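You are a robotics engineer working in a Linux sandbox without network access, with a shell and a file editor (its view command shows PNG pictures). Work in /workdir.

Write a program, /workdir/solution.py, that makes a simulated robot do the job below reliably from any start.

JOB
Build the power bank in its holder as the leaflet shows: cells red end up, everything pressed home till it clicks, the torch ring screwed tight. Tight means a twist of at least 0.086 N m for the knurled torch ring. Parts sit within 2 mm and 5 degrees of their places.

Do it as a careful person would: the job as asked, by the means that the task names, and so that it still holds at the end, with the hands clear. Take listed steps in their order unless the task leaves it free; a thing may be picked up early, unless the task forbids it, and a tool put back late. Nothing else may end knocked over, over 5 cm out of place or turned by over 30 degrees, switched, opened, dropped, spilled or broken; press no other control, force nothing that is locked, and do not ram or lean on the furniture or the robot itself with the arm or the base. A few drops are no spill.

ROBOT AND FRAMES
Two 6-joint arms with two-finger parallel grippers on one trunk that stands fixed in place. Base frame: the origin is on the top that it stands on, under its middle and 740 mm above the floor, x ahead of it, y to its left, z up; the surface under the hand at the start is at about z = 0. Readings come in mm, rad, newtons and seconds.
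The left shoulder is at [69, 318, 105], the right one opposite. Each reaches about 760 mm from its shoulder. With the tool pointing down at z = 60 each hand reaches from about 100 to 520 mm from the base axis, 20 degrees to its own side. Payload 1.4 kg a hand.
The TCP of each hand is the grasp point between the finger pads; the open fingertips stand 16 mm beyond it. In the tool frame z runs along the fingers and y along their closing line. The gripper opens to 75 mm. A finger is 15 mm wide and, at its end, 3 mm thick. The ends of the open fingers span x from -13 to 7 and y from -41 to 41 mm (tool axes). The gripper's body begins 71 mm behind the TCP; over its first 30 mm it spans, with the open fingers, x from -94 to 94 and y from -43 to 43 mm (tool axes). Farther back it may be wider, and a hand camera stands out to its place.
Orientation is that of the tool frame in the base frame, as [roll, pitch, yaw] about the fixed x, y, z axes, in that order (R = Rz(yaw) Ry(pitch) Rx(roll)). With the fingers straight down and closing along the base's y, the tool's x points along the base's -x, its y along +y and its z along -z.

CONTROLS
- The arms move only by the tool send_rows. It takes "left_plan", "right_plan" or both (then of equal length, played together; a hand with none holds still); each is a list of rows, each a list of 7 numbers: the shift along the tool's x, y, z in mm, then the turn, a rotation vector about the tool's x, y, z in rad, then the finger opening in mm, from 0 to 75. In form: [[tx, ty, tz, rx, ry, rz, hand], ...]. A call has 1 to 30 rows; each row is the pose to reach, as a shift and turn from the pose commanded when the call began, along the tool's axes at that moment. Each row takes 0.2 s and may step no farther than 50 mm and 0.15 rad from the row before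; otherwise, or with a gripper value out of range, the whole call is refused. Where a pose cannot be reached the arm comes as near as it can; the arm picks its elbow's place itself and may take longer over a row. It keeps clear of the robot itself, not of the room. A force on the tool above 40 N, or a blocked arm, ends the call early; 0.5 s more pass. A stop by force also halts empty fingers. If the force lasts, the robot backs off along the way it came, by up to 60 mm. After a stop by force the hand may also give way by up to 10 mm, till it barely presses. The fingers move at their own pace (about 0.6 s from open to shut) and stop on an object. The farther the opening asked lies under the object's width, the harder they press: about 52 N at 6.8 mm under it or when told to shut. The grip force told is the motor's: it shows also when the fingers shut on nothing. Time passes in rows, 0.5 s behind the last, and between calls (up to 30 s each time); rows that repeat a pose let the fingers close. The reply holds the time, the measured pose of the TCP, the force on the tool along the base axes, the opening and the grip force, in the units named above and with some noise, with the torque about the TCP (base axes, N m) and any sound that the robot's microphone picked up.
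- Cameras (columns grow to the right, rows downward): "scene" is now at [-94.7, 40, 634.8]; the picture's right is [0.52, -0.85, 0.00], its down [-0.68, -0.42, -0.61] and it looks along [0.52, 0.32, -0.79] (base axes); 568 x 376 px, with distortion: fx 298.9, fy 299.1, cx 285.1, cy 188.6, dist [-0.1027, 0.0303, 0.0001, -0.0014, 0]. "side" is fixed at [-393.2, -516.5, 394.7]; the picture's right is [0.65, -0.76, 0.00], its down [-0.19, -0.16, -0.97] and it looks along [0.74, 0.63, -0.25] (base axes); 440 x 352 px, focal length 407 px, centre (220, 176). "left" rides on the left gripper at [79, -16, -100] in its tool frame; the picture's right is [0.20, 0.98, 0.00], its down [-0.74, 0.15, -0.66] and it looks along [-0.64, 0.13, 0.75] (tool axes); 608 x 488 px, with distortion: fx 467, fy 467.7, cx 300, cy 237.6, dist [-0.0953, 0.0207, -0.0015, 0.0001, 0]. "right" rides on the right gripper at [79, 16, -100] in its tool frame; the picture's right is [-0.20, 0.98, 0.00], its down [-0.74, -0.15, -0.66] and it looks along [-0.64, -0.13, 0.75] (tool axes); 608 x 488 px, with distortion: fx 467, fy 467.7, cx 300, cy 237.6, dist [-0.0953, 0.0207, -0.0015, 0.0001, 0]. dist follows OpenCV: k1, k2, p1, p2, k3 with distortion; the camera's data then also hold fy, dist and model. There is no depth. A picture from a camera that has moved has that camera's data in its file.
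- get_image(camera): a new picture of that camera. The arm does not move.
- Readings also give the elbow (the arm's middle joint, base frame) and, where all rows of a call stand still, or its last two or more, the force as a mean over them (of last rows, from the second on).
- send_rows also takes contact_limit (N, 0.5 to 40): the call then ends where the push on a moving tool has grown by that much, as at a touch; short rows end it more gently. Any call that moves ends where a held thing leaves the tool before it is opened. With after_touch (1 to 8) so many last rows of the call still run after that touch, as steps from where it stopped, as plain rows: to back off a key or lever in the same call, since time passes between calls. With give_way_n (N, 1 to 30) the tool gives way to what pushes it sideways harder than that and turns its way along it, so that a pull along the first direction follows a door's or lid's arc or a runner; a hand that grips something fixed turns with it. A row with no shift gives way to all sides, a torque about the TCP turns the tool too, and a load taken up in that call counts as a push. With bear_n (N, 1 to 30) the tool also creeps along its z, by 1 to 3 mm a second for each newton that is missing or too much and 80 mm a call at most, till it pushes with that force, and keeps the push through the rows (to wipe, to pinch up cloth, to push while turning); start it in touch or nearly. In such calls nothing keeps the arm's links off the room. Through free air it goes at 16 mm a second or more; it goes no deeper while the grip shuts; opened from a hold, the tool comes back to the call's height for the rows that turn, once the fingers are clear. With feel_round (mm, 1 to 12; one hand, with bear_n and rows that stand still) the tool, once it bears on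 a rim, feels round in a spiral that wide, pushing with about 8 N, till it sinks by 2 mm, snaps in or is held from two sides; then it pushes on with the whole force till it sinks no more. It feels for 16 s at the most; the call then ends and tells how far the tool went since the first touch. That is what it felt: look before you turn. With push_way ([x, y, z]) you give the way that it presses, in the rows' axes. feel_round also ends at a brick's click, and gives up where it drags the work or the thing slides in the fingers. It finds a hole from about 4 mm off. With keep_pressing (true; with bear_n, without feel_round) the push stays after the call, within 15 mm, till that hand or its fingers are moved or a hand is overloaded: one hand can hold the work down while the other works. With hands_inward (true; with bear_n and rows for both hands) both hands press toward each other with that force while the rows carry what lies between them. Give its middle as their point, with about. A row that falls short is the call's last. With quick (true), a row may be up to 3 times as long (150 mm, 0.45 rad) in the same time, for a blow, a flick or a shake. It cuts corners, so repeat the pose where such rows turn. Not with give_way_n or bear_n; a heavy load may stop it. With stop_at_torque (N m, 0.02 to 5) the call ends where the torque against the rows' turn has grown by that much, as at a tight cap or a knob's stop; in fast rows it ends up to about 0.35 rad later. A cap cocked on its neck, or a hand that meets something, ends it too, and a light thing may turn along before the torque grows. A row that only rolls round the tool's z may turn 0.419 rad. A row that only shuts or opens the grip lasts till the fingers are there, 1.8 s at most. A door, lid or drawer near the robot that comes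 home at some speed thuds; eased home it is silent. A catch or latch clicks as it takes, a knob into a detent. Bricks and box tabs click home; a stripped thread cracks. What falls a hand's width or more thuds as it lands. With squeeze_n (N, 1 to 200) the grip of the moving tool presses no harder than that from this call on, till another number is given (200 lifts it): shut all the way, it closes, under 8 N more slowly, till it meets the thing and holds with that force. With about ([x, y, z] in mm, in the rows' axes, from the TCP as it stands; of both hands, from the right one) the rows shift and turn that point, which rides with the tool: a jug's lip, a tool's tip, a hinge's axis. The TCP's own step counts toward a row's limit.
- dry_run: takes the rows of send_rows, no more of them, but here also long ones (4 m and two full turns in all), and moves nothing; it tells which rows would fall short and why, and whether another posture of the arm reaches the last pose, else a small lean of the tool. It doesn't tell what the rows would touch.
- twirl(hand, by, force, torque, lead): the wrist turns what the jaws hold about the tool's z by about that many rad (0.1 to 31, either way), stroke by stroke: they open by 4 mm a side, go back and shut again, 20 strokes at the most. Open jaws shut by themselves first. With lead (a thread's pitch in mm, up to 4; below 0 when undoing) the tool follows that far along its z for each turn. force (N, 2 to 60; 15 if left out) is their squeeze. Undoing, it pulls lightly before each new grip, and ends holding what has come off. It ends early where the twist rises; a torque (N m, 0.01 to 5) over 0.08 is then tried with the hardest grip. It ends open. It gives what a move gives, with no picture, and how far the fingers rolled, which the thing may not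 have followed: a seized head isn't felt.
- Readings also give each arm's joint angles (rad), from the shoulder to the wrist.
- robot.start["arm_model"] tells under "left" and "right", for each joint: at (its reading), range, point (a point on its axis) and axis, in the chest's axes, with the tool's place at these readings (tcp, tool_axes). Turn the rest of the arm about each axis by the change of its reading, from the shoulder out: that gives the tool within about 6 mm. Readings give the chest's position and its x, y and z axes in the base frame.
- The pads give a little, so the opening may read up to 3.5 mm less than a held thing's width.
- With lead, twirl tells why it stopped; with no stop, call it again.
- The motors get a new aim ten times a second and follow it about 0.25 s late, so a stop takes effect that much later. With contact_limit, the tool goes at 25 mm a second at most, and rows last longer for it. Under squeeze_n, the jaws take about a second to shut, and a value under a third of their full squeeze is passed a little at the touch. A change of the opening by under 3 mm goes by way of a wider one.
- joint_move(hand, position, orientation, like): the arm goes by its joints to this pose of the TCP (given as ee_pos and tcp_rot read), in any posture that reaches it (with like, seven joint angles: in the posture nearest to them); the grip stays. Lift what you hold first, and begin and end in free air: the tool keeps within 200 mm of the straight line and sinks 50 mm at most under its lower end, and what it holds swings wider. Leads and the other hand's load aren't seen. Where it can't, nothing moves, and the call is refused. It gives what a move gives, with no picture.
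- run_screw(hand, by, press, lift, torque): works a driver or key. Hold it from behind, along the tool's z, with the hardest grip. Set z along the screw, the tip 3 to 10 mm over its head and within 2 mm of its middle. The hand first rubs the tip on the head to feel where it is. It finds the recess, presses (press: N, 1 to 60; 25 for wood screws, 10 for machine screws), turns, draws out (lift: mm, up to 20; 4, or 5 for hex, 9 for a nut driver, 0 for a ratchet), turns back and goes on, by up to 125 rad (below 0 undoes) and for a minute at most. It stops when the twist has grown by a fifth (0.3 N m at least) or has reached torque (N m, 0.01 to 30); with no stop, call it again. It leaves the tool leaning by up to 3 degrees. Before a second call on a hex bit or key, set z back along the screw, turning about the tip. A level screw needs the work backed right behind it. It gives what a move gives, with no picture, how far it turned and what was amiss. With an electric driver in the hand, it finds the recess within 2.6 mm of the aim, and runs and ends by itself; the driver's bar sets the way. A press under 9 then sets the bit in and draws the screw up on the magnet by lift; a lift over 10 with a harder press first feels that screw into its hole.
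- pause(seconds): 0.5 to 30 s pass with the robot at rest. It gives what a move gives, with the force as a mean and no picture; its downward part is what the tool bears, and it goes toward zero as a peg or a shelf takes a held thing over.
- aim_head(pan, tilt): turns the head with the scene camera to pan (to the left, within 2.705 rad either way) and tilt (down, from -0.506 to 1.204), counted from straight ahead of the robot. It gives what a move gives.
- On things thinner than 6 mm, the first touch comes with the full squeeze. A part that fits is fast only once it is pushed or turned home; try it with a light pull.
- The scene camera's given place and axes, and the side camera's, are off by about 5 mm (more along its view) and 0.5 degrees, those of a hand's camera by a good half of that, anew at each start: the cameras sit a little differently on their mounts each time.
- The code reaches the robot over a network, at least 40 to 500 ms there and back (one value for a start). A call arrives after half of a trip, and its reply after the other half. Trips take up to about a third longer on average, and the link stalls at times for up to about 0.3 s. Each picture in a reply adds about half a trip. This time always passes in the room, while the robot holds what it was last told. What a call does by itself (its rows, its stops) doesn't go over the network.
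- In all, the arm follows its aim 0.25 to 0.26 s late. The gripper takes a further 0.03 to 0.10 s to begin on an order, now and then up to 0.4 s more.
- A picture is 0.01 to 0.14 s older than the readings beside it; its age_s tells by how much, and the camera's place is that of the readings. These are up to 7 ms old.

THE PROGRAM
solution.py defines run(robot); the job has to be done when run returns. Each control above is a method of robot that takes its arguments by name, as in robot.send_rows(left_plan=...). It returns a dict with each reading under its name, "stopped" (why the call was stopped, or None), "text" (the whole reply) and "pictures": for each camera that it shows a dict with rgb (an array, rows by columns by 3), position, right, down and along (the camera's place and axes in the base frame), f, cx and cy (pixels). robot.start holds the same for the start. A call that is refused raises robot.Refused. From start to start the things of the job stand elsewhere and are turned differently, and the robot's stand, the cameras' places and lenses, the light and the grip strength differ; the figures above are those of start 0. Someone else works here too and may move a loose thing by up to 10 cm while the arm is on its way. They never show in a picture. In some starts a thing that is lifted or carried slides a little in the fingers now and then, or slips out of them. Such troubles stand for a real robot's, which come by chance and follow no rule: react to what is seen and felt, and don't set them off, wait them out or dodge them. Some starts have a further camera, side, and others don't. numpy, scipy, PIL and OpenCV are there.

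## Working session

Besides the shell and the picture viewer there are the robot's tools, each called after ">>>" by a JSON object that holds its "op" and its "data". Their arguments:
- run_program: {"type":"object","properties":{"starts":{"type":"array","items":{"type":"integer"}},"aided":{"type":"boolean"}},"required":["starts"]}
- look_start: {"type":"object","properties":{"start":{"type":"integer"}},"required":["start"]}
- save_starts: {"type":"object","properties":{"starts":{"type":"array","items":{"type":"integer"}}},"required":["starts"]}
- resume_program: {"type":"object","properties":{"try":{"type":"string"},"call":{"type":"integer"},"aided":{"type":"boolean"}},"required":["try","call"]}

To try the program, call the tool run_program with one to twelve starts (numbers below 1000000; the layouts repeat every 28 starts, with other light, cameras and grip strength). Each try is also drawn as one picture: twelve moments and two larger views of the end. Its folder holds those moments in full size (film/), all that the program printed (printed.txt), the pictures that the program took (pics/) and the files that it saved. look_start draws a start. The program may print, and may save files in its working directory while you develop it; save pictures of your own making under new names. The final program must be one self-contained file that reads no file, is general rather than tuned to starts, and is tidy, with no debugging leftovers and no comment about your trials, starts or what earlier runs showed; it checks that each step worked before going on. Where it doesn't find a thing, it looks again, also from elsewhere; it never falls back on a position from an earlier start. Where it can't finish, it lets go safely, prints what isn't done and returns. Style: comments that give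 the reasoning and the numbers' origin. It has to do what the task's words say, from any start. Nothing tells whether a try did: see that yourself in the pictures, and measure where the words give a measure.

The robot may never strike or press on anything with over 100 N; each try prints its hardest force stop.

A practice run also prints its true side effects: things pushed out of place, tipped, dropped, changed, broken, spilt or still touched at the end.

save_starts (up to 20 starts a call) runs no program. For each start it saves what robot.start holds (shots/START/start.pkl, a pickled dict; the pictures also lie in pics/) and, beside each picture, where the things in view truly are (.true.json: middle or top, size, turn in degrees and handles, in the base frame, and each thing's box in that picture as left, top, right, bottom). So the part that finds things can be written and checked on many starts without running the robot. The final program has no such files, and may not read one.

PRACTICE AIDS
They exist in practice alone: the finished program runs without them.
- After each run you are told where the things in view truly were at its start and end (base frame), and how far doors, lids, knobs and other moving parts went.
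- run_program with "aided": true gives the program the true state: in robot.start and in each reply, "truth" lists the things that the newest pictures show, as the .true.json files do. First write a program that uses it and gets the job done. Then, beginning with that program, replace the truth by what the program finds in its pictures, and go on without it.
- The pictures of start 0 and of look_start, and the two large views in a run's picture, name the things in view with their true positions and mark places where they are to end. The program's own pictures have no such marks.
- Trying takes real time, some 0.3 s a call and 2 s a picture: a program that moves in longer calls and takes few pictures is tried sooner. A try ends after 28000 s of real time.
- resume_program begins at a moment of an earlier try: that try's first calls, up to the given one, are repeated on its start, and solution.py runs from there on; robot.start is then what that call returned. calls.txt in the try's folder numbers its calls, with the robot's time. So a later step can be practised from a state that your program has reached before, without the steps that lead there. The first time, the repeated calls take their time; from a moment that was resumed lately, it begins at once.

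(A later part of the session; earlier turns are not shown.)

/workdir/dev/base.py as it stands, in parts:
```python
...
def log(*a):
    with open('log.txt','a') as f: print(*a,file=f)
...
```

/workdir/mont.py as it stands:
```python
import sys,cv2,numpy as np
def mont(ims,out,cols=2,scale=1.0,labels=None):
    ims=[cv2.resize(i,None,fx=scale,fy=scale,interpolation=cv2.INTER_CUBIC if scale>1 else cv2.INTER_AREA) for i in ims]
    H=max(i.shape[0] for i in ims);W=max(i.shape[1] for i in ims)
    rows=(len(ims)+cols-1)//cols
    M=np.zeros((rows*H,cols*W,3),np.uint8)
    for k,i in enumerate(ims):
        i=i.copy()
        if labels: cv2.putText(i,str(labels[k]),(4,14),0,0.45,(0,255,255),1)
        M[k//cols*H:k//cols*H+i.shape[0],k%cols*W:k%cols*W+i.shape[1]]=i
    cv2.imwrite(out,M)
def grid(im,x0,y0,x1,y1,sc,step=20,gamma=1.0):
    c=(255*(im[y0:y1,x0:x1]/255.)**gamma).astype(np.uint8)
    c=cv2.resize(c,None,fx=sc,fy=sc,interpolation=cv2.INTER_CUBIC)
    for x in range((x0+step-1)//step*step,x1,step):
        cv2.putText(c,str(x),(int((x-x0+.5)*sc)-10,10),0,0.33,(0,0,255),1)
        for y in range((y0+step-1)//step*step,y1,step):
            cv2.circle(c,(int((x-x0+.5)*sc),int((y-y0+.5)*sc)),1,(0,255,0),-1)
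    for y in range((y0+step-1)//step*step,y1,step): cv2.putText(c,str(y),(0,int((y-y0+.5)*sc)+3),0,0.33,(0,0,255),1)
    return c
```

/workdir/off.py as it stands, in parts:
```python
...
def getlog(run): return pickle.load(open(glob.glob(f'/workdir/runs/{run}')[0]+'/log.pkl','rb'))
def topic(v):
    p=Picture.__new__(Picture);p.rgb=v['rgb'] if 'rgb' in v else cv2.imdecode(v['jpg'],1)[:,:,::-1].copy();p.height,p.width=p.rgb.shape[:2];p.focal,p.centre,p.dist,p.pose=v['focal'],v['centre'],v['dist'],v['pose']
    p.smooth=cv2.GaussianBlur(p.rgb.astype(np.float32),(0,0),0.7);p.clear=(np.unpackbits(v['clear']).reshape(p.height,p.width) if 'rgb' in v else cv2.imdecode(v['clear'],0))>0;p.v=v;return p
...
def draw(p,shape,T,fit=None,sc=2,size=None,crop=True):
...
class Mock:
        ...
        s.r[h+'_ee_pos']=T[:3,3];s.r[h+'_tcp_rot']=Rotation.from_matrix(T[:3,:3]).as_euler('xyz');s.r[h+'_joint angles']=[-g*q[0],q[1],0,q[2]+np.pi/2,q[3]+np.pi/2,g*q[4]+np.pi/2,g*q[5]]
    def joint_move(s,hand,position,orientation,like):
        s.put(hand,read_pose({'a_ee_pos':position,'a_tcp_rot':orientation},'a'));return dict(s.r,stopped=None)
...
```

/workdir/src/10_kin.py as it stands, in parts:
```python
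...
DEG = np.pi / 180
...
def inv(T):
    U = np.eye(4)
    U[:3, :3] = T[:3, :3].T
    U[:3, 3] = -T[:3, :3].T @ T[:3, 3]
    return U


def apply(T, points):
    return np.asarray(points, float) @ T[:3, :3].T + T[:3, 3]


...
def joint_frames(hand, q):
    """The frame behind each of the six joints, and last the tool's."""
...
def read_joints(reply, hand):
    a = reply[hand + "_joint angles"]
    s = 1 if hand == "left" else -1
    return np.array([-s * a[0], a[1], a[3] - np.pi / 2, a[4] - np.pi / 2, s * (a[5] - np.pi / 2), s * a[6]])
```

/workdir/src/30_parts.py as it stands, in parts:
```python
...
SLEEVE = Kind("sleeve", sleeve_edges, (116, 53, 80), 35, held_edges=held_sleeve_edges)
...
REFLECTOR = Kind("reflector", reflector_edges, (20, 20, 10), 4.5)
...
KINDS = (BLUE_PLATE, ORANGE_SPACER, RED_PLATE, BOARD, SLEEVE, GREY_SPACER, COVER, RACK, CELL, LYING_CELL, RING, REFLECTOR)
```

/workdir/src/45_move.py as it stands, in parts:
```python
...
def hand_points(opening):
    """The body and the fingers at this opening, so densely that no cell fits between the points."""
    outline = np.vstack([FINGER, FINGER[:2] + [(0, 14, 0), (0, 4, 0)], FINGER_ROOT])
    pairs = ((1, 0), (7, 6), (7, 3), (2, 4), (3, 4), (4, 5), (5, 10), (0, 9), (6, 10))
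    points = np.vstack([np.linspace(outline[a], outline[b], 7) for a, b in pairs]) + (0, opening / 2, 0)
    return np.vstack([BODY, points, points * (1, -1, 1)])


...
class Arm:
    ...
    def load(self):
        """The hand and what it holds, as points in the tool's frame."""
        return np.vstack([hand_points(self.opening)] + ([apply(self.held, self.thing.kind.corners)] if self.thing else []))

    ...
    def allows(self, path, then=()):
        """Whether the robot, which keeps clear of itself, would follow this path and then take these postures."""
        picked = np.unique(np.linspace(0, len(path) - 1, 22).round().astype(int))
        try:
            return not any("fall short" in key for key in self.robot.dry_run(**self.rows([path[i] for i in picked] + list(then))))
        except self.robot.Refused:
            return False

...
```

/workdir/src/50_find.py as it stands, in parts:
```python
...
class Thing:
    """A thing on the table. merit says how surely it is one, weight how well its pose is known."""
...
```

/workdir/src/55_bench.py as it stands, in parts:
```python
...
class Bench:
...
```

>>> {"op": "run_program", "data": {"starts": [24,38,0], "aided": true}}

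```text
start 24: the program ran to its end; ended at 1511 s after 953 calls; force stops 0; side effects: none; picture: runs/032_start24/film.png
truly, at the start (base frame, mm): blue contact plate middle [370.0, 596.0, 13.0], turned -90.0 degrees; red contact plate middle [444.0, 594.0, 13.0], turned -94.0 degrees; torch reflector middle [167.0, 348.0, 5.0], turned -124.0 degrees; grey cell spacer middle [154.0, 518.0, 5.0], turned 5.0 degrees; lithium cell middle [244.0, 415.0, 37.0], turned -86.0 degrees; lithium cell middle [246.0, 375.0, 37.0], turned -39.0 degrees; lithium cell middle [249.0, 335.0, 37.0], turned 8.0 degrees; lithium cell middle [251.0, 295.0, 37.0], turned 55.0 degrees; lithium cell middle [126.0, 207.0, 33.0], turned 120.0 degrees; lithium cell middle [449.0, 442.0, 33.0], turned -141.0 degrees; lithium cell middle [537.0, 240.0, 33.0], turned 28.0 degrees; lithium cell middle [324.0, 203.0, 37.0], turned 101.0 degrees; lithium cell middle [326.0, 163.0, 37.0], turned 148.0 degrees; lithium cell middle [328.0, 123.0, 37.0], turned -165.0 degrees; orange cell spacer middle [415.0, 310.0, 8.0], turned -78.0 degrees; power bank board middle [190.0, 532.0, 15.0], turned -45.0 degrees
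truly, at the end (base frame, mm): blue contact plate middle [315.0, 430.0, 12.0], turned -90.0 degrees; red contact plate middle [315.0, 430.0, 81.0], turned -91.0 degrees; torch reflector middle [315.0, 430.0, 103.0], turned -172.0 degrees; lithium cell middle [325.0, 388.0, 45.0], turned 162.0 degrees; lithium cell middle [325.0, 409.0, 45.0], turned 140.0 degrees; lithium cell middle [326.0, 472.0, 45.0], turned 22.0 degrees; lithium cell middle [326.0, 451.0, 45.0], turned -156.0 degrees; lithium cell middle [304.0, 430.0, 45.0], turned 44.0 degrees; lithium cell middle [305.0, 472.0, 45.0], turned -67.0 degrees; lithium cell middle [305.0, 451.0, 45.0], turned 117.0 degrees; lithium cell middle [326.0, 430.0, 45.0], turned -169.0 degrees; lithium cell middle [304.0, 388.0, 45.0], turned 28.0 degrees; lithium cell middle [304.0, 409.0, 45.0], turned 74.0 degrees; orange cell spacer middle [315.0, 430.0, 78.0], turned 89.0 degrees; power bank board middle [315.0, 430.0, 90.0], turned -91.0 degrees; blue metal sleeve middle [315.0, 430.0, 53.0], turned 89.0 degrees
The power bank is built and the torch ring is tight.

start 38: the program ran to its end; ended at 1442 s after 1298 calls; force stops 0; side effects: none; picture: runs/032_start38/film.png
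truly, at the start (base frame, mm): blue contact plate middle [329.0, 591.0, 13.0], turned -91.0 degrees; red contact plate middle [403.0, 587.0, 13.0], turned -95.0 degrees; torch reflector middle [110.0, 202.0, 5.0], turned -51.0 degrees; grey cell spacer middle [210.0, 280.0, 5.0], turned 105.0 degrees; lithium cell middle [255.0, 146.0, 37.0], turned -88.0 degrees; lithium cell middle [256.0, 106.0, 37.0], turned -41.0 degrees; lithium cell middle [257.0, 66.0, 37.0], turned 6.0 degrees; lithium cell middle [162.0, 58.0, 33.0], turned -177.0 degrees; lithium cell middle [177.0, 99.0, 33.0], turned 98.0 degrees; lithium cell middle [307.0, 217.0, 33.0], turned -58.0 degrees; lithium cell middle [414.0, 106.0, 33.0], turned -98.0 degrees; lithium cell middle [319.0, 84.0, 37.0], turned 101.0 degrees; lithium cell middle [321.0, 44.0, 37.0], turned 148.0 degrees; lithium cell middle [323.0, 4.0, 37.0], turned -165.0 degrees; orange cell spacer middle [431.0, 10.0, 8.0], turned 41.0 degrees; power bank board middle [188.0, 563.0, 7.0], turned -101.0 degrees
truly, at the end (base frame, mm): blue contact plate middle [315.0, 331.0, 12.0], turned -90.0 degrees; red contact plate middle [314.0, 330.0, 81.0], turned -90.0 degrees; torch reflector middle [395.0, 332.0, 5.0], turned -69.0 degrees; grey cell spacer middle [315.0, 330.0, 18.0], turned -90.0 degrees; lithium cell middle [325.0, 351.0, 45.0], turned 61.0 degrees; lithium cell middle [325.0, 330.0, 45.0], turned 109.0 degrees; lithium cell middle [304.0, 372.0, 45.0], turned 141.0 degrees; lithium cell middle [304.0, 351.0, 45.0], turned -12.0 degrees; lithium cell middle [325.0, 309.0, 45.0], turned -97.0 degrees; lithium cell middle [325.0, 372.0, 45.0], turned 47.0 degrees; lithium cell middle [304.0, 309.0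, 45.0], turned -83.0 degrees; lithium cell middle [325.0, 288.0, 45.0], turned -79.0 degrees; lithium cell middle [304.0, 330.0, 45.0], turned -167.0 degrees; lithium cell middle [304.0, 288.0, 45.0], turned -135.0 degrees; orange cell spacer middle [315.0, 330.0, 78.0], turned -90.0 degrees; blue metal sleeve middle [315.0, 330.0, 53.0], turned -90.0 degrees
Stopped, as the arm was stopped: left hand out of reach, approached as far as the arm can. Not done: reflector, torch ring
The hand is not clear yet, as the arm was stopped: left hand out of reach, approached as far as the arm can.

start 0: the program ran to its end; ended at 1430 s after 778 calls; force stops 0; side effects: none; picture: runs/032_start0/film.png
truly, at the start (base frame, mm): blue contact plate middle [378.0, 539.0, 13.0], turned -83.0 degrees; red contact plate middle [451.0, 546.0, 13.0], turned -87.0 degrees; torch reflector middle [549.0, 168.0, 5.0], turned 77.0 degrees; grey cell spacer middle [184.0, 348.0, 5.0], turned -113.0 degrees; lithium cell middle [266.0, 230.0, 33.0], turned 7.0 degrees; lithium cell middle [261.0, 136.0, 37.0], turned -43.0 degrees; lithium cell middle [261.0, 96.0, 37.0], turned 4.0 degrees; lithium cell middle [261.0, 56.0, 37.0], turned 51.0 degrees; lithium cell middle [160.0, -40.0, 33.0], turned -10.0 degrees; lithium cell middle [404.0, 355.0, 33.0], turned 62.0 degrees; lithium cell middle [362.0, 174.0, 37.0], turned 68.0 degrees; lithium cell middle [373.0, 136.0, 37.0], turned 115.0 degrees; lithium cell middle [385.0, 97.0, 37.0], turned 162.0 degrees; lithium cell middle [396.0, 59.0, 37.0], turned -151.0 degrees; orange cell spacer middle [156.0, 134.0, 8.0], turned 58.0 degrees; power bank board middle [198.0, 473.0, 7.0], turned 143.0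 degrees
truly, at the end (base frame, mm): blue contact plate middle [315.0, 330.0, 12.0], turned -90.0 degrees; red contact plate middle [315.0, 330.0, 81.0], turned -90.0 degrees; torch reflector middle [315.0, 330.0, 103.0], turned -13.0 degrees; grey cell spacer middle [315.0, 330.0, 18.0], turned -90.0 degrees; lithium cell middle [326.0, 372.0, 45.0], turned 111.0 degrees; lithium cell middle [325.0, 309.0, 45.0], turned 107.0 degrees; lithium cell middle [305.0, 372.0, 45.0], turned 154.0 degrees; lithium cell middle [305.0, 351.0, 45.0], turned -159.0 degrees; lithium cell middle [304.0, 309.0, 45.0], turned -146.0 degrees; lithium cell middle [326.0, 351.0, 45.0], turned -163.0 degrees; lithium cell middle [326.0, 330.0, 45.0], turned -157.0 degrees; lithium cell middle [325.0, 288.0, 45.0], turned -65.0 degrees; lithium cell middle [304.0, 330.0, 45.0], turned 177.0 degrees; lithium cell middle [304.0, 288.0, 45.0], turned -136.0 degrees; orange cell spacer middle [315.0, 330.0, 78.0], turned -90.0 degrees; power bank board middle [315.0, 330.0, 90.0], turned -90.0 degrees
The power bank is built and the torch ring is tight.
```

```bash
cd /workdir; cat > ov.sh <<'E'
#!/bin/bash
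for r in "$@"; do echo "--- $r"; grep -E "===|TROUBLE|MISSED|make way|rake|surveyed|^end|examined|inspect False|thud|pop|crack|DROP|borne|Error" $r/log.txt | sed -E "s/=== //; s/ call / #/; s/\('persist', [0-9]+\), //; s/['()]//g; s/ contact plate| cell spacer//; s/\.[0-9]+ #/ #/" | tr -s ' '| cut -c1-150 | uniq -c | sed -E 's/^ +1 //; s/^ +([0-9]+) /\1x/' | tr '\n' '|'; echo; done
E
chmod +x ov.sh; ./ov.sh runs/032*
```

```text
--- runs/032_start0
 surveyed [1, 1, 1, 1, 1, 1, 1, 2, 10, 0, 1, 1]|blue t 142 #83|grey t 185 #110|cell t 235 #140|cell t 275 #163|cell t 322 #189|cell t 368 #214|cell t 406 #235|cell t 445 #256|cell t 493 #281|cell t 540 #307|cell t 578 #330|cell t 628 #356|orange t 671 #381|red t 722 #411|board t 766 #439|sleeve t 817 #470|cover t 891 #511|reflector t 943 #542|12x MISSED|TROUBLE the reflector does not go in [put_in, 2053, set_in, 2034, enter, 1969]|torch ring t 1190 #681| borne [0.26 0.27 0.27] [-0.63 0.32 -0.15 -0.49 -0.13 1.02] 31.5|end 778 calls 2405 s, cpu 128|
--- runs/032_start24
 surveyed [1, 1, 1, 1, 1, 1, 1, 2, 10, 0, 1, 1]|blue t 140 #94|grey t 177 #119| make way grey|cell t 264 #170|TROUBLE the arm was stopped: stopped in row 7 left hand: the held thing left the tool; the commanded pose is now the measured one [put_in, 2050, fetch| examined cell 1.0 [242.97 415.89 35.23] [243.15 416.24 2.73 0. 0. 0. ] [[243.0, 416.0, 37.0], -78.0, 0]|cell t 332 #213|cell t 373 #237|cell t 408 #259|cell t 451 #284|cell t 489 #307|cell t 535 #334|cell t 582 #363|cell t 628 #393|cell t 668 #417|orange t 708 #442| MISSED|red t 767 #483|board t 800 #508|sleeve t 835 #537|12x MISSED|TROUBLE the sleeve does not go in [put_in, 2053, set_in, 2034, enter, 1969]|cover t 1134 #726| make way cover|reflector t 1231 #780|torch ring t 1281 #857| borne [0.22 0.23 0.25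] [ 0.06 -0.4 -0.21 0.26 0.13 1.82] 30.7|end 953 calls 3026 s, cpu 171|
--- runs/032_start38
 surveyed [1, 1, 1, 1, 1, 1, 1, 2, 10, 0, 1, 1]|blue t 150 #89|grey t 197 #117| # 139 send_rows {heard: pop}|cell t 243 #142|cell t 289 #168|cell t 330 #190|cell t 369 #211|cell t 409 #232|cell t 450 #254|cell t 498 #280|cell t 545 #306|cell t 595 #331|cell t 640 #358|orange t 681 #383|red t 743 #416|board t 787 #445|sleeve t 825 #470| make way sleeve|cover t 957 #537|TROUBLE the arm was stopped: stopped in row 7 left hand: the held thing left the tool; the commanded pose is now the measured one [put_in, 2050, fetch|reflector t 1017 #575| make way reflector|TROUBLE the fingers missed the reflector [put_in, 2050, fetch, 1878, make_way, 1834, shift_aside, 1803, take, 1791, pick, 1695]| inspect False [109. 200.48 11.29 0. 0. -44.99] moved [0. 0. 0.] things 3| surveyed [1]| make way reflector|TROUBLE the fingers missed the reflector [put_in, 2050, fetch, 1878, make_way, 1834, shift_aside, 1803, take, 1791, pick, 1695]| make way reflector|TROUBLE the fingers missed the reflector [put_in, 2050, fetch, 1878, make_way, 1834, shift_aside, 1803, take, 1791, pick, 1695]| make way reflector|TROUBLE the fingers missed the reflector [put_in, 2050, fetch, 1878, make_way, 1834, shift_aside, 1803, take, 1791, pick, 1695]| make way reflector|TROUBLE the arm was stopped: left hand out of reach, approached as far as the arm can [put_in, 2050, fetch, 1878, make_way, 1834, shift_aside, 1803, t|end 1298 calls 2247 s, cpu 226|
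```

View /workdir/runs/032_start24/film.png

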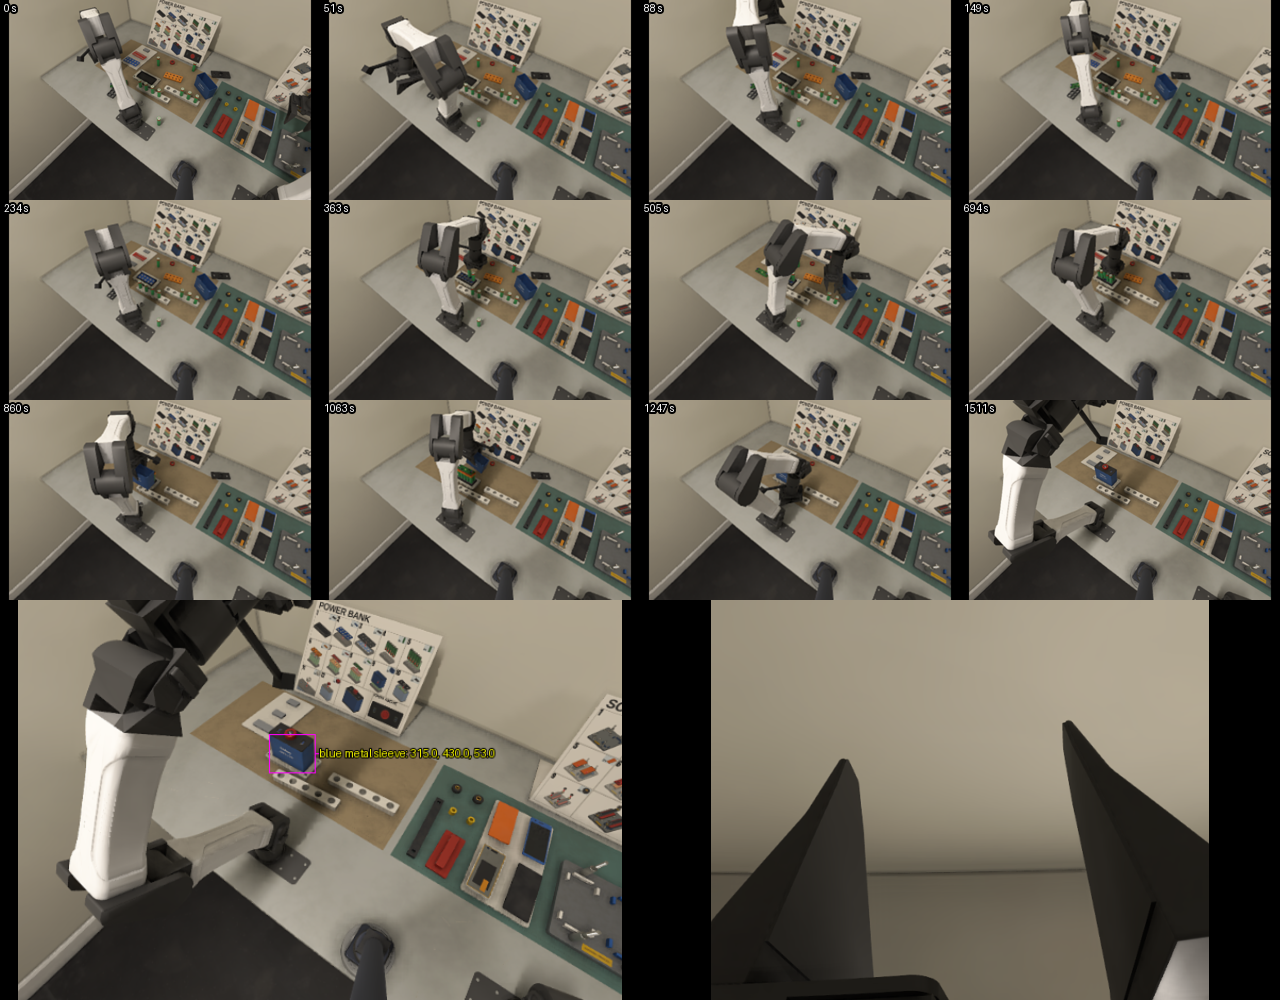

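```bash
cd /workdir && cp -r src src_032; sed -n '/=== sleeve/,/=== cover/p' runs/032_start24/log.txt | grep -v MISSED | tr -s ' ' | cut -c1-120 | (head -32; echo ...; tail -32)
```

```text
=== sleeve t 835.9 call 537
 inspect True [432.75 122.06 0.2 -0.52 1.98 60.34] moved [-1.17 0.3 0.09] things 6
 grip 2.4 left [ 0. -3.91 35.34 -10. 0. 0. ] 75.0 q [-16.83 28.62 -3.05 -31.79 -5.56 77.14]
 close 0.97 61 [-0.97 0.05 0.44 -0.3 -0.56 -0.19]
 lined 1 [-0.58 -0.43 0.12]
 at [-0.7 -0.08 0.46 0.31 0.15 0.11]
 held 0.96 85 [ 1.5 1.89 3.23 2.51 -0.68 0.09] 52.6
 held 0.61 54 [-0.05 -0.08 0.02 -0.07 -0. 0.04] 52.6
 fix 0.81 87 [-0.05 -1.51 0.21 -0.46 -0.3 -0.19] sd [0.18 0.11 0.48]
 held 0.52 54 [ -0.4 -0.69 -11.27 0.8 -0.42 -0.15] 52.6
 fix 0.0 0 [0. 0. 0. 0. 0. 0.] sd [0.85 0.8 0.74]
 tilted 2.104609221218347 6.460411273211179
 held 0.47 54 [ 7.05 2.59 -24.79 4.59 2.73 0.19] 52.6
 fix 0.0 0 [0. 0. 0. 0. 0. 0.] sd [0.85 0.8 0.74]
 tilted 1.7483841528844213 19.79744167953949
 held 0.44 52 [ 1.11 6.04 2.35 4.54 -1.41 0.25] 52.6
 fix 0.0 0 [0. 0. 0. 0. 0. 0.] sd [0.85 0.8 0.74]
 lined 4 [ 0.47 -0.52 -0.27]
 entered [-1.1 0.64 -5.5 0.76 0.42 -0.38] False
 fix 0.0 0 [0. 0. 0. 0. 0. 0.] sd [0.85 0.8 0.74]
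 lined 4 [ 2.28 1.12 -0.07]
 entered [ 0.24 -0.28 1.6 0.59 0.4 0.05] False
 fix 0.0 0 [0. 0. 0. 0. 0. 0.] sd [0.85 0.8 0.74]
 lined 4 [-0.91 -0.91 -0.01]
 entered [ 0.52 -1.13 1.94 -0.18 -0.12 -0.15] False
 fix 0.0 0 [0. 0. 0. 0. 0. 0.] sd [0.85 0.8 0.74]
 lined 4 [-1.59 -1.84 0.03]
 entered [ 1.08 -1.18 2.16 -0.54 -0.32 -0.08] False
 fix 0.0 0 [0. 0. 0. 0. 0. 0.] sd [0.85 0.8 0.74]
 lined 4 [-1.33 -0.88 0.18]
 entered [ 0.55 -1.56 2.24 -0.48 -0.25 -0.2 ] False
 fix 0.0 0 [0. 0. 0. 0. 0. 0.] sd [0.85 0.8 0.74]
...
```

```bash
cd /workdir && sed -n '/=== reflector/,/=== torch/p' runs/032_start0/log.txt | grep -vE "MISSED|lined" | tr -s ' ' | cut -c1-110 > v/o1.txt; head -24 v/o1.txt; echo ...; grep entered v/o1.txt | tail -8; tail -17 v/o1.txt; echo; sed -n '/=== grey/,/=== cell/p' runs/032_start38/log.txt | tr -s ' ' | cut -c1-120 | tail -8
```

```text
=== reflector t 943.1 call 542
 inspect True [550.2 168.5 -2.75 -0.02 0.17 -0.03] moved [-1.8 0.46 -0.01] things 4
 grip 6.3 left [ 0. 0. 3.72 0. 10. 0. ] 36.0 q [ -5.72 55.06 -39.71 -16.88 -11.83 98.24]
 close 0.91 58 [-0.72 -0.75 0.22 -0.57 -0.58 -0. ]
 down [-1.34 0.42 7.08]
 table 1.5281902040145852 -1.003639966854216
 at [-0.83 1.61 3.81 -0.63 -0. -0.44]
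 held 0.67 24 [ 0.75 -0.15 -0. 0.01 0.01 0. ] 18.1
 held 0.86 31 [ 0.06 -0.05 -0. -0. 0.01 -0. ] 18.1
 fix 0.63 104 [ 0.99 -0.34 -1.19 0.31 -0.43 -0.01] sd [0.13 0.09 0.13]
 held 0.89 32 [ 0.01 -0.05 -0. -0.01 0. 0. ] 18.1
 fix 0.62 100 [-0.38 0.51 -0.04 0.11 0.14 0.03] sd [0.09 0.07 0.12]
 entered [-0.78 1. 2.12 0.31 -0.05 -0.33] False
 held 0.89 32 [ 0.01 0.01 -0. -0.01 -0. -0. ] 18.1
 fix 0.61 99 [-1.12 0.1 -0.13 0.15 -0.02 -0.18] sd [0.09 0.07 0.11]
 entered [0.04 0.14 2.34 0.05 0.09 0.25] False
 held 0.86 31 [-0. 0. -0. -0.01 0. -0. ] 18.1
 fix 0.59 95 [ 0.09 -0.23 0.07 0.03 -0.04 -0.05] sd [0.09 0.07 0.12]
 entered [-0.04 0.3 2.1 0.47 -0.14 -0.08] False
 held 0.83 30 [ 0.01 0. 0. -0.01 -0.01 0. ] 18.1
 fix 0.62 100 [ 0.48 0.39 0.04 0.06 -0.12 0.05] sd [0.09 0.07 0.12]
 entered [-0.22 -0.06 1.94 0.29 -0.02 -0.2 ] False
 held 0.86 31 [-0.02 0. 0. -0.01 -0. -0. ] 18.1
 fix 0.62 100 [ 0.35 0.01 0.04 0. -0.03 0.13] sd [0.09 0.07 0.11]
...
 entered [-1.79 -0.64 1.9 -0.09 -0.18 -0.06] False
 entered [ 1.14 0.38 2.34 1.02 0.31 -0.01] False
 entered [-1.06 -0.97 2.22 0.13 -0.33 -0.2 ] False
 entered [ 1.3 -0.09 2.49 0.41 0.5 0.16] False
 entered [-1.86 0.51 2.15 -0.63 -0.16 -0.11] False
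 entered [-0.29 -1.22 2.61 0.15 0.23 -0.21] False
 entered [-0.8 1.97 2.41 -0.28 0.31 -0.59] False
 entered [ 0.66 0.06 -4.29 0.46 -0.45 -0.28] False
 down [-1.22 1.24 6.2 ]
 put down [-1.37 1.44 0.65 0.21 0.29 -0.21] [395.7 329.36 0. 0. 0. 0. ] []
 inspect True [396.12 331.66 -2.52 0.07 0.56 -0.01] moved [ 1.8 0.87 -3.17] things 4
 grip 1.5 left [0. 0. 4.5 0. 0. 0. ] 36.0 q [ 13.69 20.12 15.38 -35.42 -1.42 78.64]
 close 0.53 34 [ 1.99 0.77 -4.87 -0.01 0.67 0.01]
 down [-0.19 -1.68 11.24]
 table 6.329615477770254 -1.0476801903570347
 at [-1.27 -0.76 -0.47 0.26 0.06 -0.02]
 held 0.62 24 [ 3.01 0.1 0. -0. 0. 0. ] 18.3
 held 0.39 15 [ 0.1 -0.05 0. 0. -0.01 0. ] 18.3
 fix 0.88 80 [-0.84 0.24 -0.6 0.62 0.13 -0.06] sd [0.25 0.09 0.18]
 held 0.44 17 [ 0.07 -0.08 0. 0.01 -0.02 0. ] 18.3
 fix 0.91 80 [ 0.42 -0.02 0.03 0.03 0.08 0.14] sd [0.2 0.08 0.13]
 entered [ 0.66 0.06 -4.29 0.46 -0.45 -0.28] False
 fix 0.9 83 [-0.96 -0.53 -0.97 0.45 0.23 -0.14] sd [0.26 0.09 0.18]
 measure reflector 0.91 [-0.23 -0.11 0.04 0.01 -0.02 0. ] [([316.0, 329.0, 103.0], -12.0, 0)]
=== torch ring t 1190.2 call 681

 lined 1 [ 0.18 0.32 -0.06]
 entered [ 0.32 0.21 -3.48 0.63 0.56 0.14] False
 # 138 send_rows {'heard': 'snap'}
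 pushed 12 [0.11 0.12 0.56 0.5 0.6 0.04] True
 # 139 send_rows {'heard': 'pop'}
 fix 1.0 149 [-0.31 -1. -0.03 -0.21 -0.02 0. ] sd [0.09 0.04 0.15]
 measure grey cell spacer 0.99 [-0.15 0.01 0.87 -0.09 0.52 0.1 ] [([315.0, 330.0, 18.0], -90.0, 0)]
=== cell t 243.6 call 142
```

```bash
cd /workdir && cat show.py; sed -n '/=== sleeve/,/=== cover/p' runs/032_start24/log.txt | grep -v MISSED | tr -s ' ' | cut -c1-120 | tail -26; python - <<'E'
from off import *
ims=[];lab=[]
for run,tag,a,b,k,sh in (('032_start24','sleeve',545,565,5,SLEEVE.held_edges),('032_start0','reflector',545,575,4,REFLECTOR.edges),('032_start0','reflector',655,675,3,REFLECTOR.edges)):
    for v in [v for v in getlog(run)[1] if v['tag']==tag and a<=v['n']<=b][:k]:
        p=topic(v);ims.append(draw(p,sh,v['fit'],size=400,crop=tag!='sleeve'));lab.append(str(v['n']))
mont(ims,'v/a.png',4,1,lab)
E
```

```text
from off import *
import sys
run=sys.argv[1];V=getlog(run)[1];size=int(sys.argv[3]) if len(sys.argv)>3 else 500
s=sys.argv[2]
if s.startswith('#'):
    a,b=(list(map(int,s[1:].split('-')))*2)[:2];sel=[i for i,v in enumerate(V) if a<=v['n']<=b]
else: sel=eval(s)
crop=len(sys.argv)>4 and 'c' in sys.argv[4];plain=len(sys.argv)>4 and 'p' in sys.argv[4]
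ims=[];lab=[];seen=set()
for i in sel:
    v=V[i]
    if plain and v['n'] in seen: continue
    seen.add(v['n']);p=topic(v);lab.append(f"{i%len(V)} {v['tag']} #{v['n']}")
    K={k.name:k for k in KINDS}
    if 'fit' in v and not plain:
        if v['tag']=='fix':
            b=Bench.__new__(Bench);b.built=[Thing(K[n],T) for n,T in v['built']];sh=b.work_edges
        else: sh=holder_edges if v['tag']=='holder' else K[v['tag']].edges
        ims.append(draw(p,sh,v['fit'],None,size=size,crop=crop))
    else: ims.append(cv2.resize(p.rgb[::-1,::-1,::-1],None,fx=size/608,fy=size/608))
mont(ims,'v/a.png',min(int(sys.argv[5]) if len(sys.argv)>5 else 3,len(ims)),1,lab)
 held 0.93 92 [ 2.41 -0.33 37.11 -7.62 -17.7 0.94] 52.4
 down [-0.81 0.56 0.3 ]
 down [-1.04 1.05 2.65]
 down [-0.67 1.9 5.35]
 put down [ 1.96 1.7 -0.3 0.26 0.06 0.2 ] [414.64 430.03 0. 0. 0. 90. ] []
 inspect True [414.52 431.7 -0.51 -1.2 0.56 90.19] moved [ 1.58 -0.29 -0.2 ] things 6
 grip 2.2 left [ 0. 0. 35. 0. 0. 0.] 75.0 q [ 26.89 31.41 -8.61 -20.24 -2.88 62.63]
 close 1.0 60 [-0.38 1.72 -0.34 1.24 -0.18 -0.04]
 lined 0 [ 0.03 -0.55 0.09]
 lined 0 [-0.49 -0.43 0.11]
 at [-0.49 -0.63 -0.27 -0.3 0.14 0.1 ]
 held 0.97 88 [-0.18 -0.48 -0.04 -0.66 -0.58 -0.09] 52.5
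 held 0.95 86 [-0.03 0. -0. 0.03 -0. 0.03] 52.5
 fix 0.99 74 [ 0.6 0.87 0.25 0.25 -0.26 -0.02] sd [0.23 0.18 0.74]
 held 0.89 83 [ 0.08 0.06 -0.09 0.03 -0.05 -0.08] 52.5
 fix 1.0 15 [-0.18 -0.65 0.09 -0.08 -0.01 -0.11] sd [0.78 0.11 0.84]
 lined 1 [-0.05 -0.16 0.12]
 entered [ 0.44 -0.5 -5.36 -1.28 -0.6 -0.13] False
 fix 1.0 13 [-0.17 -0.81 0.15 -0.11 -0.01 -0.08] sd [1.01 0.12 0.96]
 lined 4 [-1.6 -0.7 -0.01]
 entered [ 0.74 0.63 -4.38 -0.64 -0.5 0.13] False
 # 722 send_rows {'heard': 'snap'}
 pushed 14 [ 0.42 0.5 -1.06 -0.7 -0.41 0.16] True
 fix 0.96 54 [ 0.52 0.06 -0.05 0.03 0.08 -0.03] sd [0.14 0.07 0.3 ]
 measure sleeve 0.81 [-1.19 -0.05 -0. -0.27 1.52 -0.05] []
=== cover t 1134.1 call 726
```

View /workdir/v/a.png

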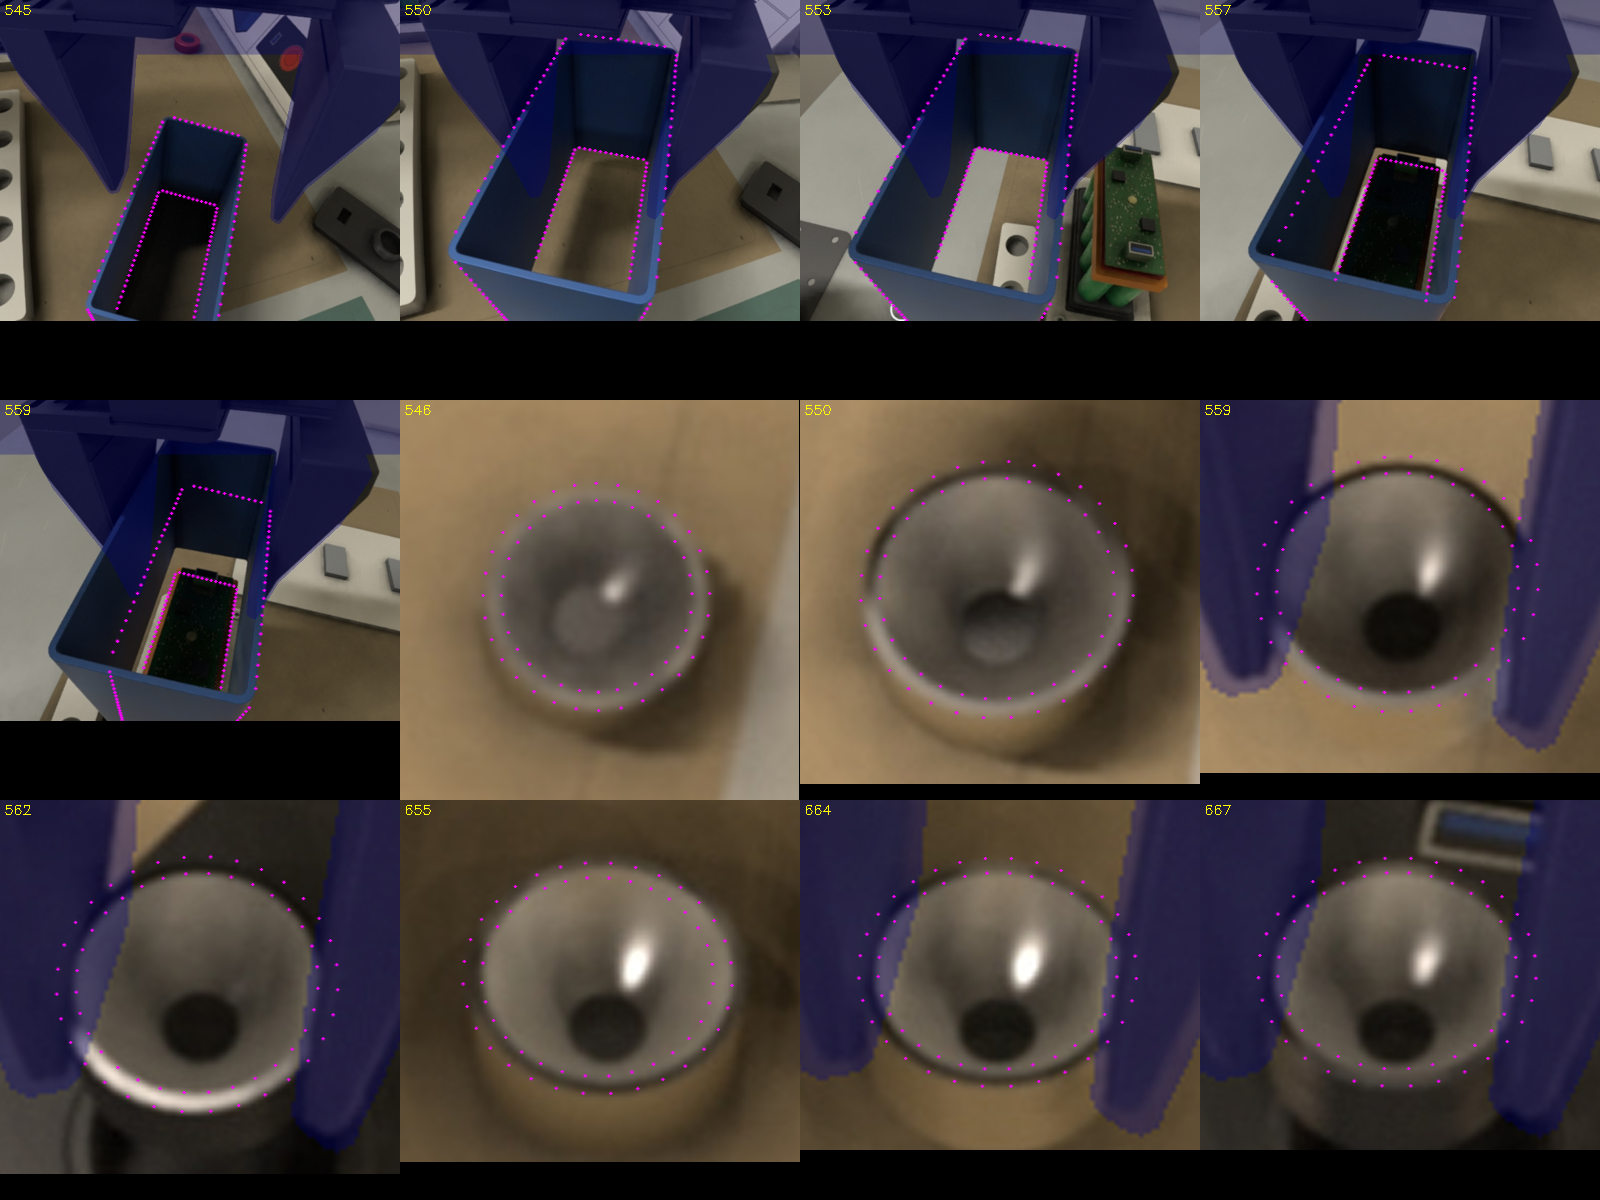

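```bash
cd /workdir && sed -n '/=== sleeve/,/=== refl/p' runs/032_start0/log.txt | grep -E "entered|pushed|measure|heard" | tr -s ' ' | cut -c1-110; echo; sed -n '/=== refl/,$p' runs/032_start38/log.txt | grep -v dry_run | tr -s ' ' | cut -c1-130 | grep -v "^ lined" | (head -30; echo; ) ; sed -n '/=== refl/,$p' runs/032_start38/log.txt | grep -v dry_run | tr -s ' ' | cut -c1-330 | tail -14; python - <<'E'
from off import *
V=[v for v in getlog('032_start0')[1] if v['n'] in(562,667) and v['tag']=='fix'];ims=[];lab=[]
K={k.name:k for k in KINDS}
for v in V:
    b=Bench.__new__(Bench);b.built=[Thing(K[n],T) for n,T in v['built']];ims.append(draw(topic(v),b.work_edges,v['fit'],size=530,crop=False));lab.append(str(v['n']))
V=[v for v in getlog('032_start38')[1] if v['tag']=='reflector']
for v in V[:2]+V[4:6]:
    ims.append(draw(topic(v),REFLECTOR.edges,v['fit'],size=530,crop=False));lab.append(str(v['n']))
mont(ims,'v/a.png',3,1,lab)
E
```

```text
 entered [ 0.4 -0.83 -3.79 -1.19 0.01 0.35] False
 entered [-0.93 -1.44 -3.23 -0.62 0.48 0.11] False
 # 504 send_rows {'heard': 'snap'}
 pushed 14 [-0.67 -1.16 -1.37 -0.55 0.4 0.08] True
 measure sleeve 0.71 [ 3.01 0.19 -0.38 0.23 0.06 -0.02] []
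 measure sleeve 0.7 [-0.81 1.04 -0.32 0.86 0.19 0.01] []
 entered [-0.43 -0.55 -2.91 0.28 0.5 -0.09] False
 # 538 send_rows {'heard': 'snap'}
 pushed 16 [ 0.26 -0.78 -0.4 0.24 0.26 0.04] True
 measure cover 0.91 [-0.22 -1.01 -0.5 0.22 0.21 -0.25] []

=== reflector t 1017.3 call 575
 inspect True [110.28 202.64 -0.84 -0.38 -0.7 0.01] moved [ 1.88 -0.24 0.06] things 4
 make way reflector
 inspect True [110.28 202.64 -0.84 -0.38 -0.7 0.01] moved [0. 0. 0.] things 4
 grip 7.7 left [ 0. 0. 6.98 0. 40. 0. ] 36.0 q [-51.59 21.86 35.43 -17.71 -5.74 7.85]
 close 1.0 64 [-0.22 -1.42 2.69 -0.05 0.2 0. ]
 down [-0.8 1.33 11.07]
 table 9.451139057612002 11.29377710203831
 at [-1.05 -0.63 -0.38 0.06 -0.33 0.05]
TROUBLE the fingers missed the reflector [('persist', 2153), ('put_in', 2050), ('fetch', 1878), ('make_way', 1834), ('shift_aside'
 inspect False [109. 200.48 11.29 0. 0. -44.99] moved [0. 0. 0.] things 3
 surveyed [1]
 inspect True [111.63 201.45 -3.8 -2.14 -4.39 -0.01] moved [ 2.24 -1.07 -5.41] things 4
 make way reflector
 inspect True [110.08 202. -1.98 -2.43 -2.42 -0. ] moved [-1.55 0.54 1.82] things 4
 grip 8.2 left [ 0. 0. 6.98 0. 40. 0. ] 36.0 q [-51.79 19.26 36.94 -19.3 -5.75 8.05]
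 close 1.0 64 [-0.7 -0.93 3.86 -1.23 2.78 0. ]
 down [ 0.75 -0.63 10.44]
 table 8.899214722654612 10.726891263342615
 at [-1.45 -0.13 0.3 0.06 -0.24 -0.09]
TROUBLE the fingers missed the reflector [('persist', 2153), ('put_in', 2050), ('fetch', 1878), ('make_way', 1834), ('shift_aside'
 inspect True [104.26 204.48 7.92 -6.99 6.17 0.03] moved [-4.14 3.53 -2.81] things 4
 make way reflector
 inspect True [106.28 204.38 1.16 -0.74 0.52 -0.04] moved [ 2.02 -0.1 -6.76] things 4
 grip 8.3 left [ 0. 0. 6.98 0. 40. 0. ] 36.0 q [-51.54 21.48 36.04 -17.39 -6.6 7.01]
 close 1.0 64 [ 0.78 -0.79 0.57 -0.05 0.12 -0. ]
 down [-0.97 0.75 10.11]
 table 8.47979428713376 10.223134146839644
 at [-0.68 -0.41 -0.31 0.02 0.12 -0.02]
TROUBLE the fingers missed the reflector [('persist', 2153), ('put_in', 2050), ('fetch', 1878), ('make_way', 1834), ('shift_aside'

 inspect True [106.99 204.25 1.75 -0.58 0.52 0.04] moved [ 2.1 0.18 -6.06] things 4
 grip 10.5 left [ 0. 0. 5.53 0. 30. 0. ] 36.0 q [-52.05 11.2 41.18 -22.09 -5.83 8.38]
 close 0.98 63 [ 0.24 -0.67 -0.45 0.03 -0.01 -0. ]
 down [-0.53 0.6 8.93]
 table 6.026824099350126 7.338600887049001
 lined 0 [ 0.01 -0.56 -0.04]
 at [ 0.55 0.39 0.07 -0.05 -0.02 -0.07]
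 # 1285 send_rows {'left hand out of reach, approached as far as the arm can': "row 2 (row 2: the arm would meet the robot's body; short by 9.0 mm and 0.0 rad)"}
TROUBLE the arm was stopped: left hand out of reach, approached as far as the arm can [('persist', 2153), ('put_in', 2050), ('fetch', 1878), ('make_way', 1834), ('shift_aside', 1803), ('take', 1791), ('pick', 1706), ('follow', 852), ('send', 811)]
 # 1286 send_rows {'left hand out of reach, approached as far as the arm can': "row 2 (row 2: the arm would meet the robot's body; short by 23.0 mm and 0.0 rad)"}
 held 0.46 17 [ 1.23 -0.32 0. 0.01 -0. 0. ] 17.8
 down [-0.17 0.45 4.74]
 put down [-0.68 0.1 4.46 -0.05 0.23 -0.29] [394.56 331.47 0. 0. 0. -60. ] []
end 1298 calls 2247 s, cpu 226
```

View /workdir/v/a.png

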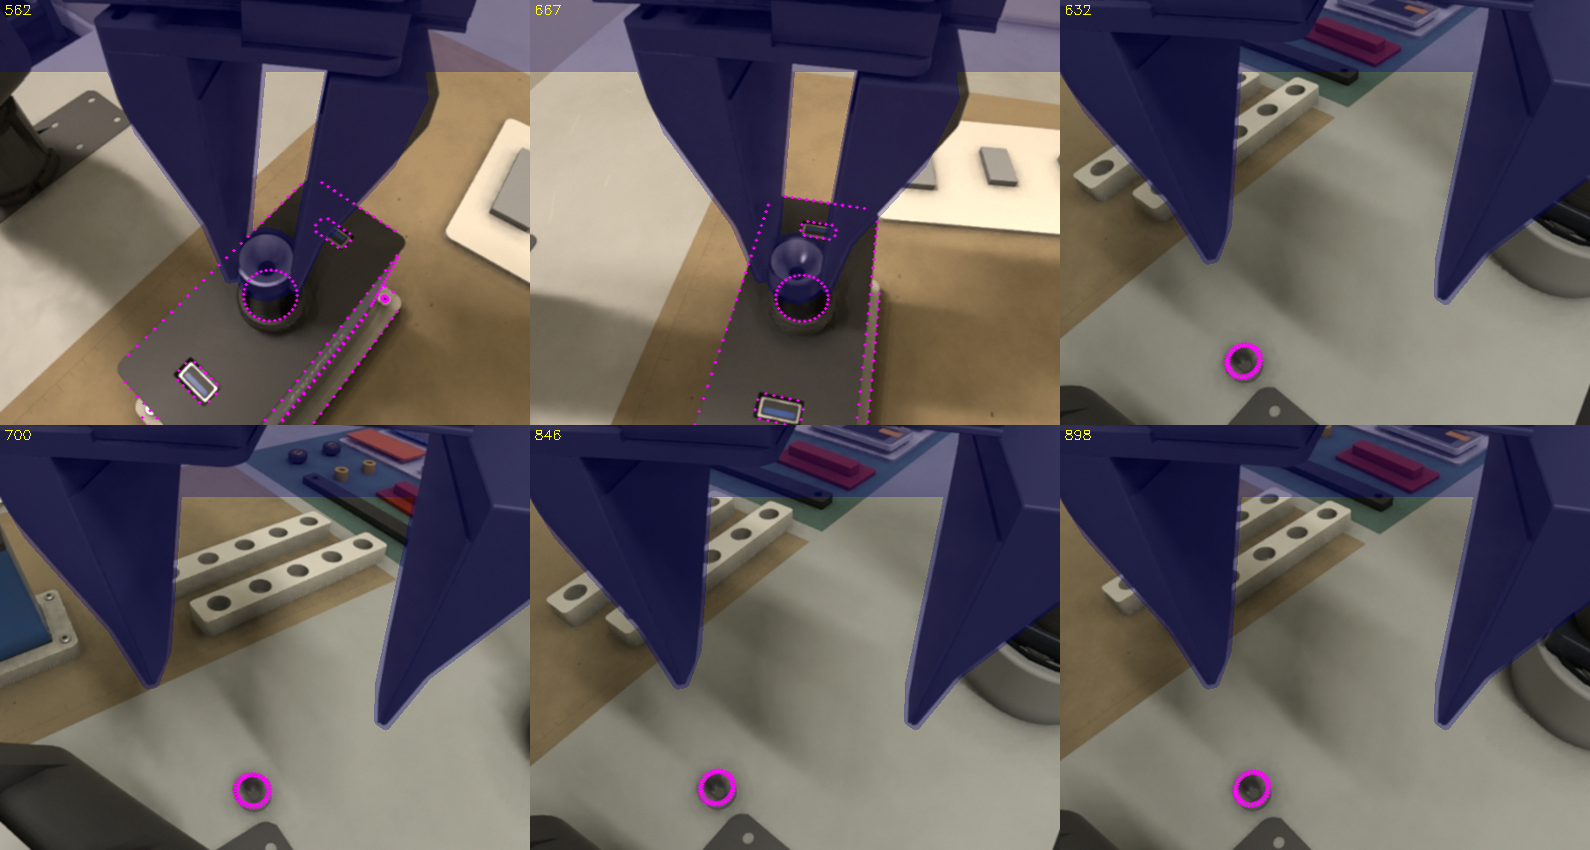

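```bash
cd /workdir && grep -l "dry.pkl" *.py dev/*.py; python - <<'E'
from off import *
D=pickle.load(open('dry.pkl','rb'));print(type(D),len(D));print(D[0] if isinstance(D,list) else [type(d) for d in D])
L,V=getlog('032_start38')
print(collections.Counter(__import__('re').sub(r'[\d.]+','N',str(v))[:110] for l in L if l[1]=='dry_run' for k,v in l[3].items() if 'fall short' in k).most_common(3))
print(collections.Counter(__import__('re').findall(r'\d+',str(v))[0] for l in L if l[1]=='dry_run' for k,v in l[3].items() if 'fall short' in k))
for l in L[1274:1292]:
    if l[1] in('send_rows','joint_move'):
        q=read_joints(l[3],'left');F=joint_frames('left',q);P=apply(inv(F[1])@F[-1],hand_points(20));d=np.linalg.norm(P-np.clip(P,(0,0,0),(0,0,264)),axis=1)
        print(l[0],l[1],q/DEG,F[-1][:3,3],round(d.min()),hand_points(20)[d.argmin()])
E
```

```text
t21.py
t22.py
dev/s3.py
<class 'tuple'> 2
[<class 'list'>, <class 'numpy.ndarray'>]
[("row N, N, N, N, N, N (row N: the arm would meet the robot's body; short by N mm and N rad; no clear posture re", 192), ("row N, N, N, N, N (row N: the arm would meet the robot's body; short by N mm and N rad; no clear posture reach", 153), ("row N, N, N, N, N, N, N (row N: the arm would meet the robot's body; short by N mm and N rad; no clear posture", 120)]
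Counter({'21': 166, '20': 103, '22': 97, '19': 49, '18': 49, '16': 37, '15': 24, '17': 23, '14': 22, '13': 15, '8': 6, '11': 5, '12': 5, '10': 4, '9': 3, '7': 2})
1279 send_rows [-52.02   9.11  39.89 -18.72  -5.78   8.48] [109.31 199.15  35.84] 36 [ 105.   33. -105.]
1281 send_rows [-52.48  12.09  41.09 -22.28  -5.72   9.  ] [108.55 198.33  20.41] 36 [ 105.   33. -105.]
1282 send_rows [-52.2   11.97  40.98 -22.22  -5.78   8.88] [109.4  197.99  20.84] 37 [ 105.   33. -105.]
1283 send_rows [-52.88  10.31  40.58 -20.5   -5.49   9.51] [107.99 198.23  28.41] 35 [ 105.   33. -105.]
1284 send_rows [-53.    10.31  40.58 -20.5   -5.37   9.63] [107.97 198.29  28.37] 35 [ 105.   33. -105.]
1285 send_rows [-53.     8.82  39.6  -17.98  -5.49   9.68] [107.34 198.51  38.49] 35 [ 105.   33. -105.]
1286 send_rows [-53.     8.82  39.2  -17.58  -5.49   9.68] [107.94 197.71  39.95] 36 [ 105.   33. -105.]
1287 send_rows [-53.92 -21.03  26.71  -5.09  -5.09  10.77] [117.62 182.   148.41] 53 [ 105.   44. -105.]
1288 joint_move [-53.69 -20.91  26.02  -4.57  -5.2   10.77] [118.04 181.74 151.09] 54 [ 105.   44. -105.]
1291 send_rows [-10.71  41.2   -8.93 -11.1   21.21 -42.63] [394.78 326.16  31.74] 162 [  75.  -44. -135.]
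```

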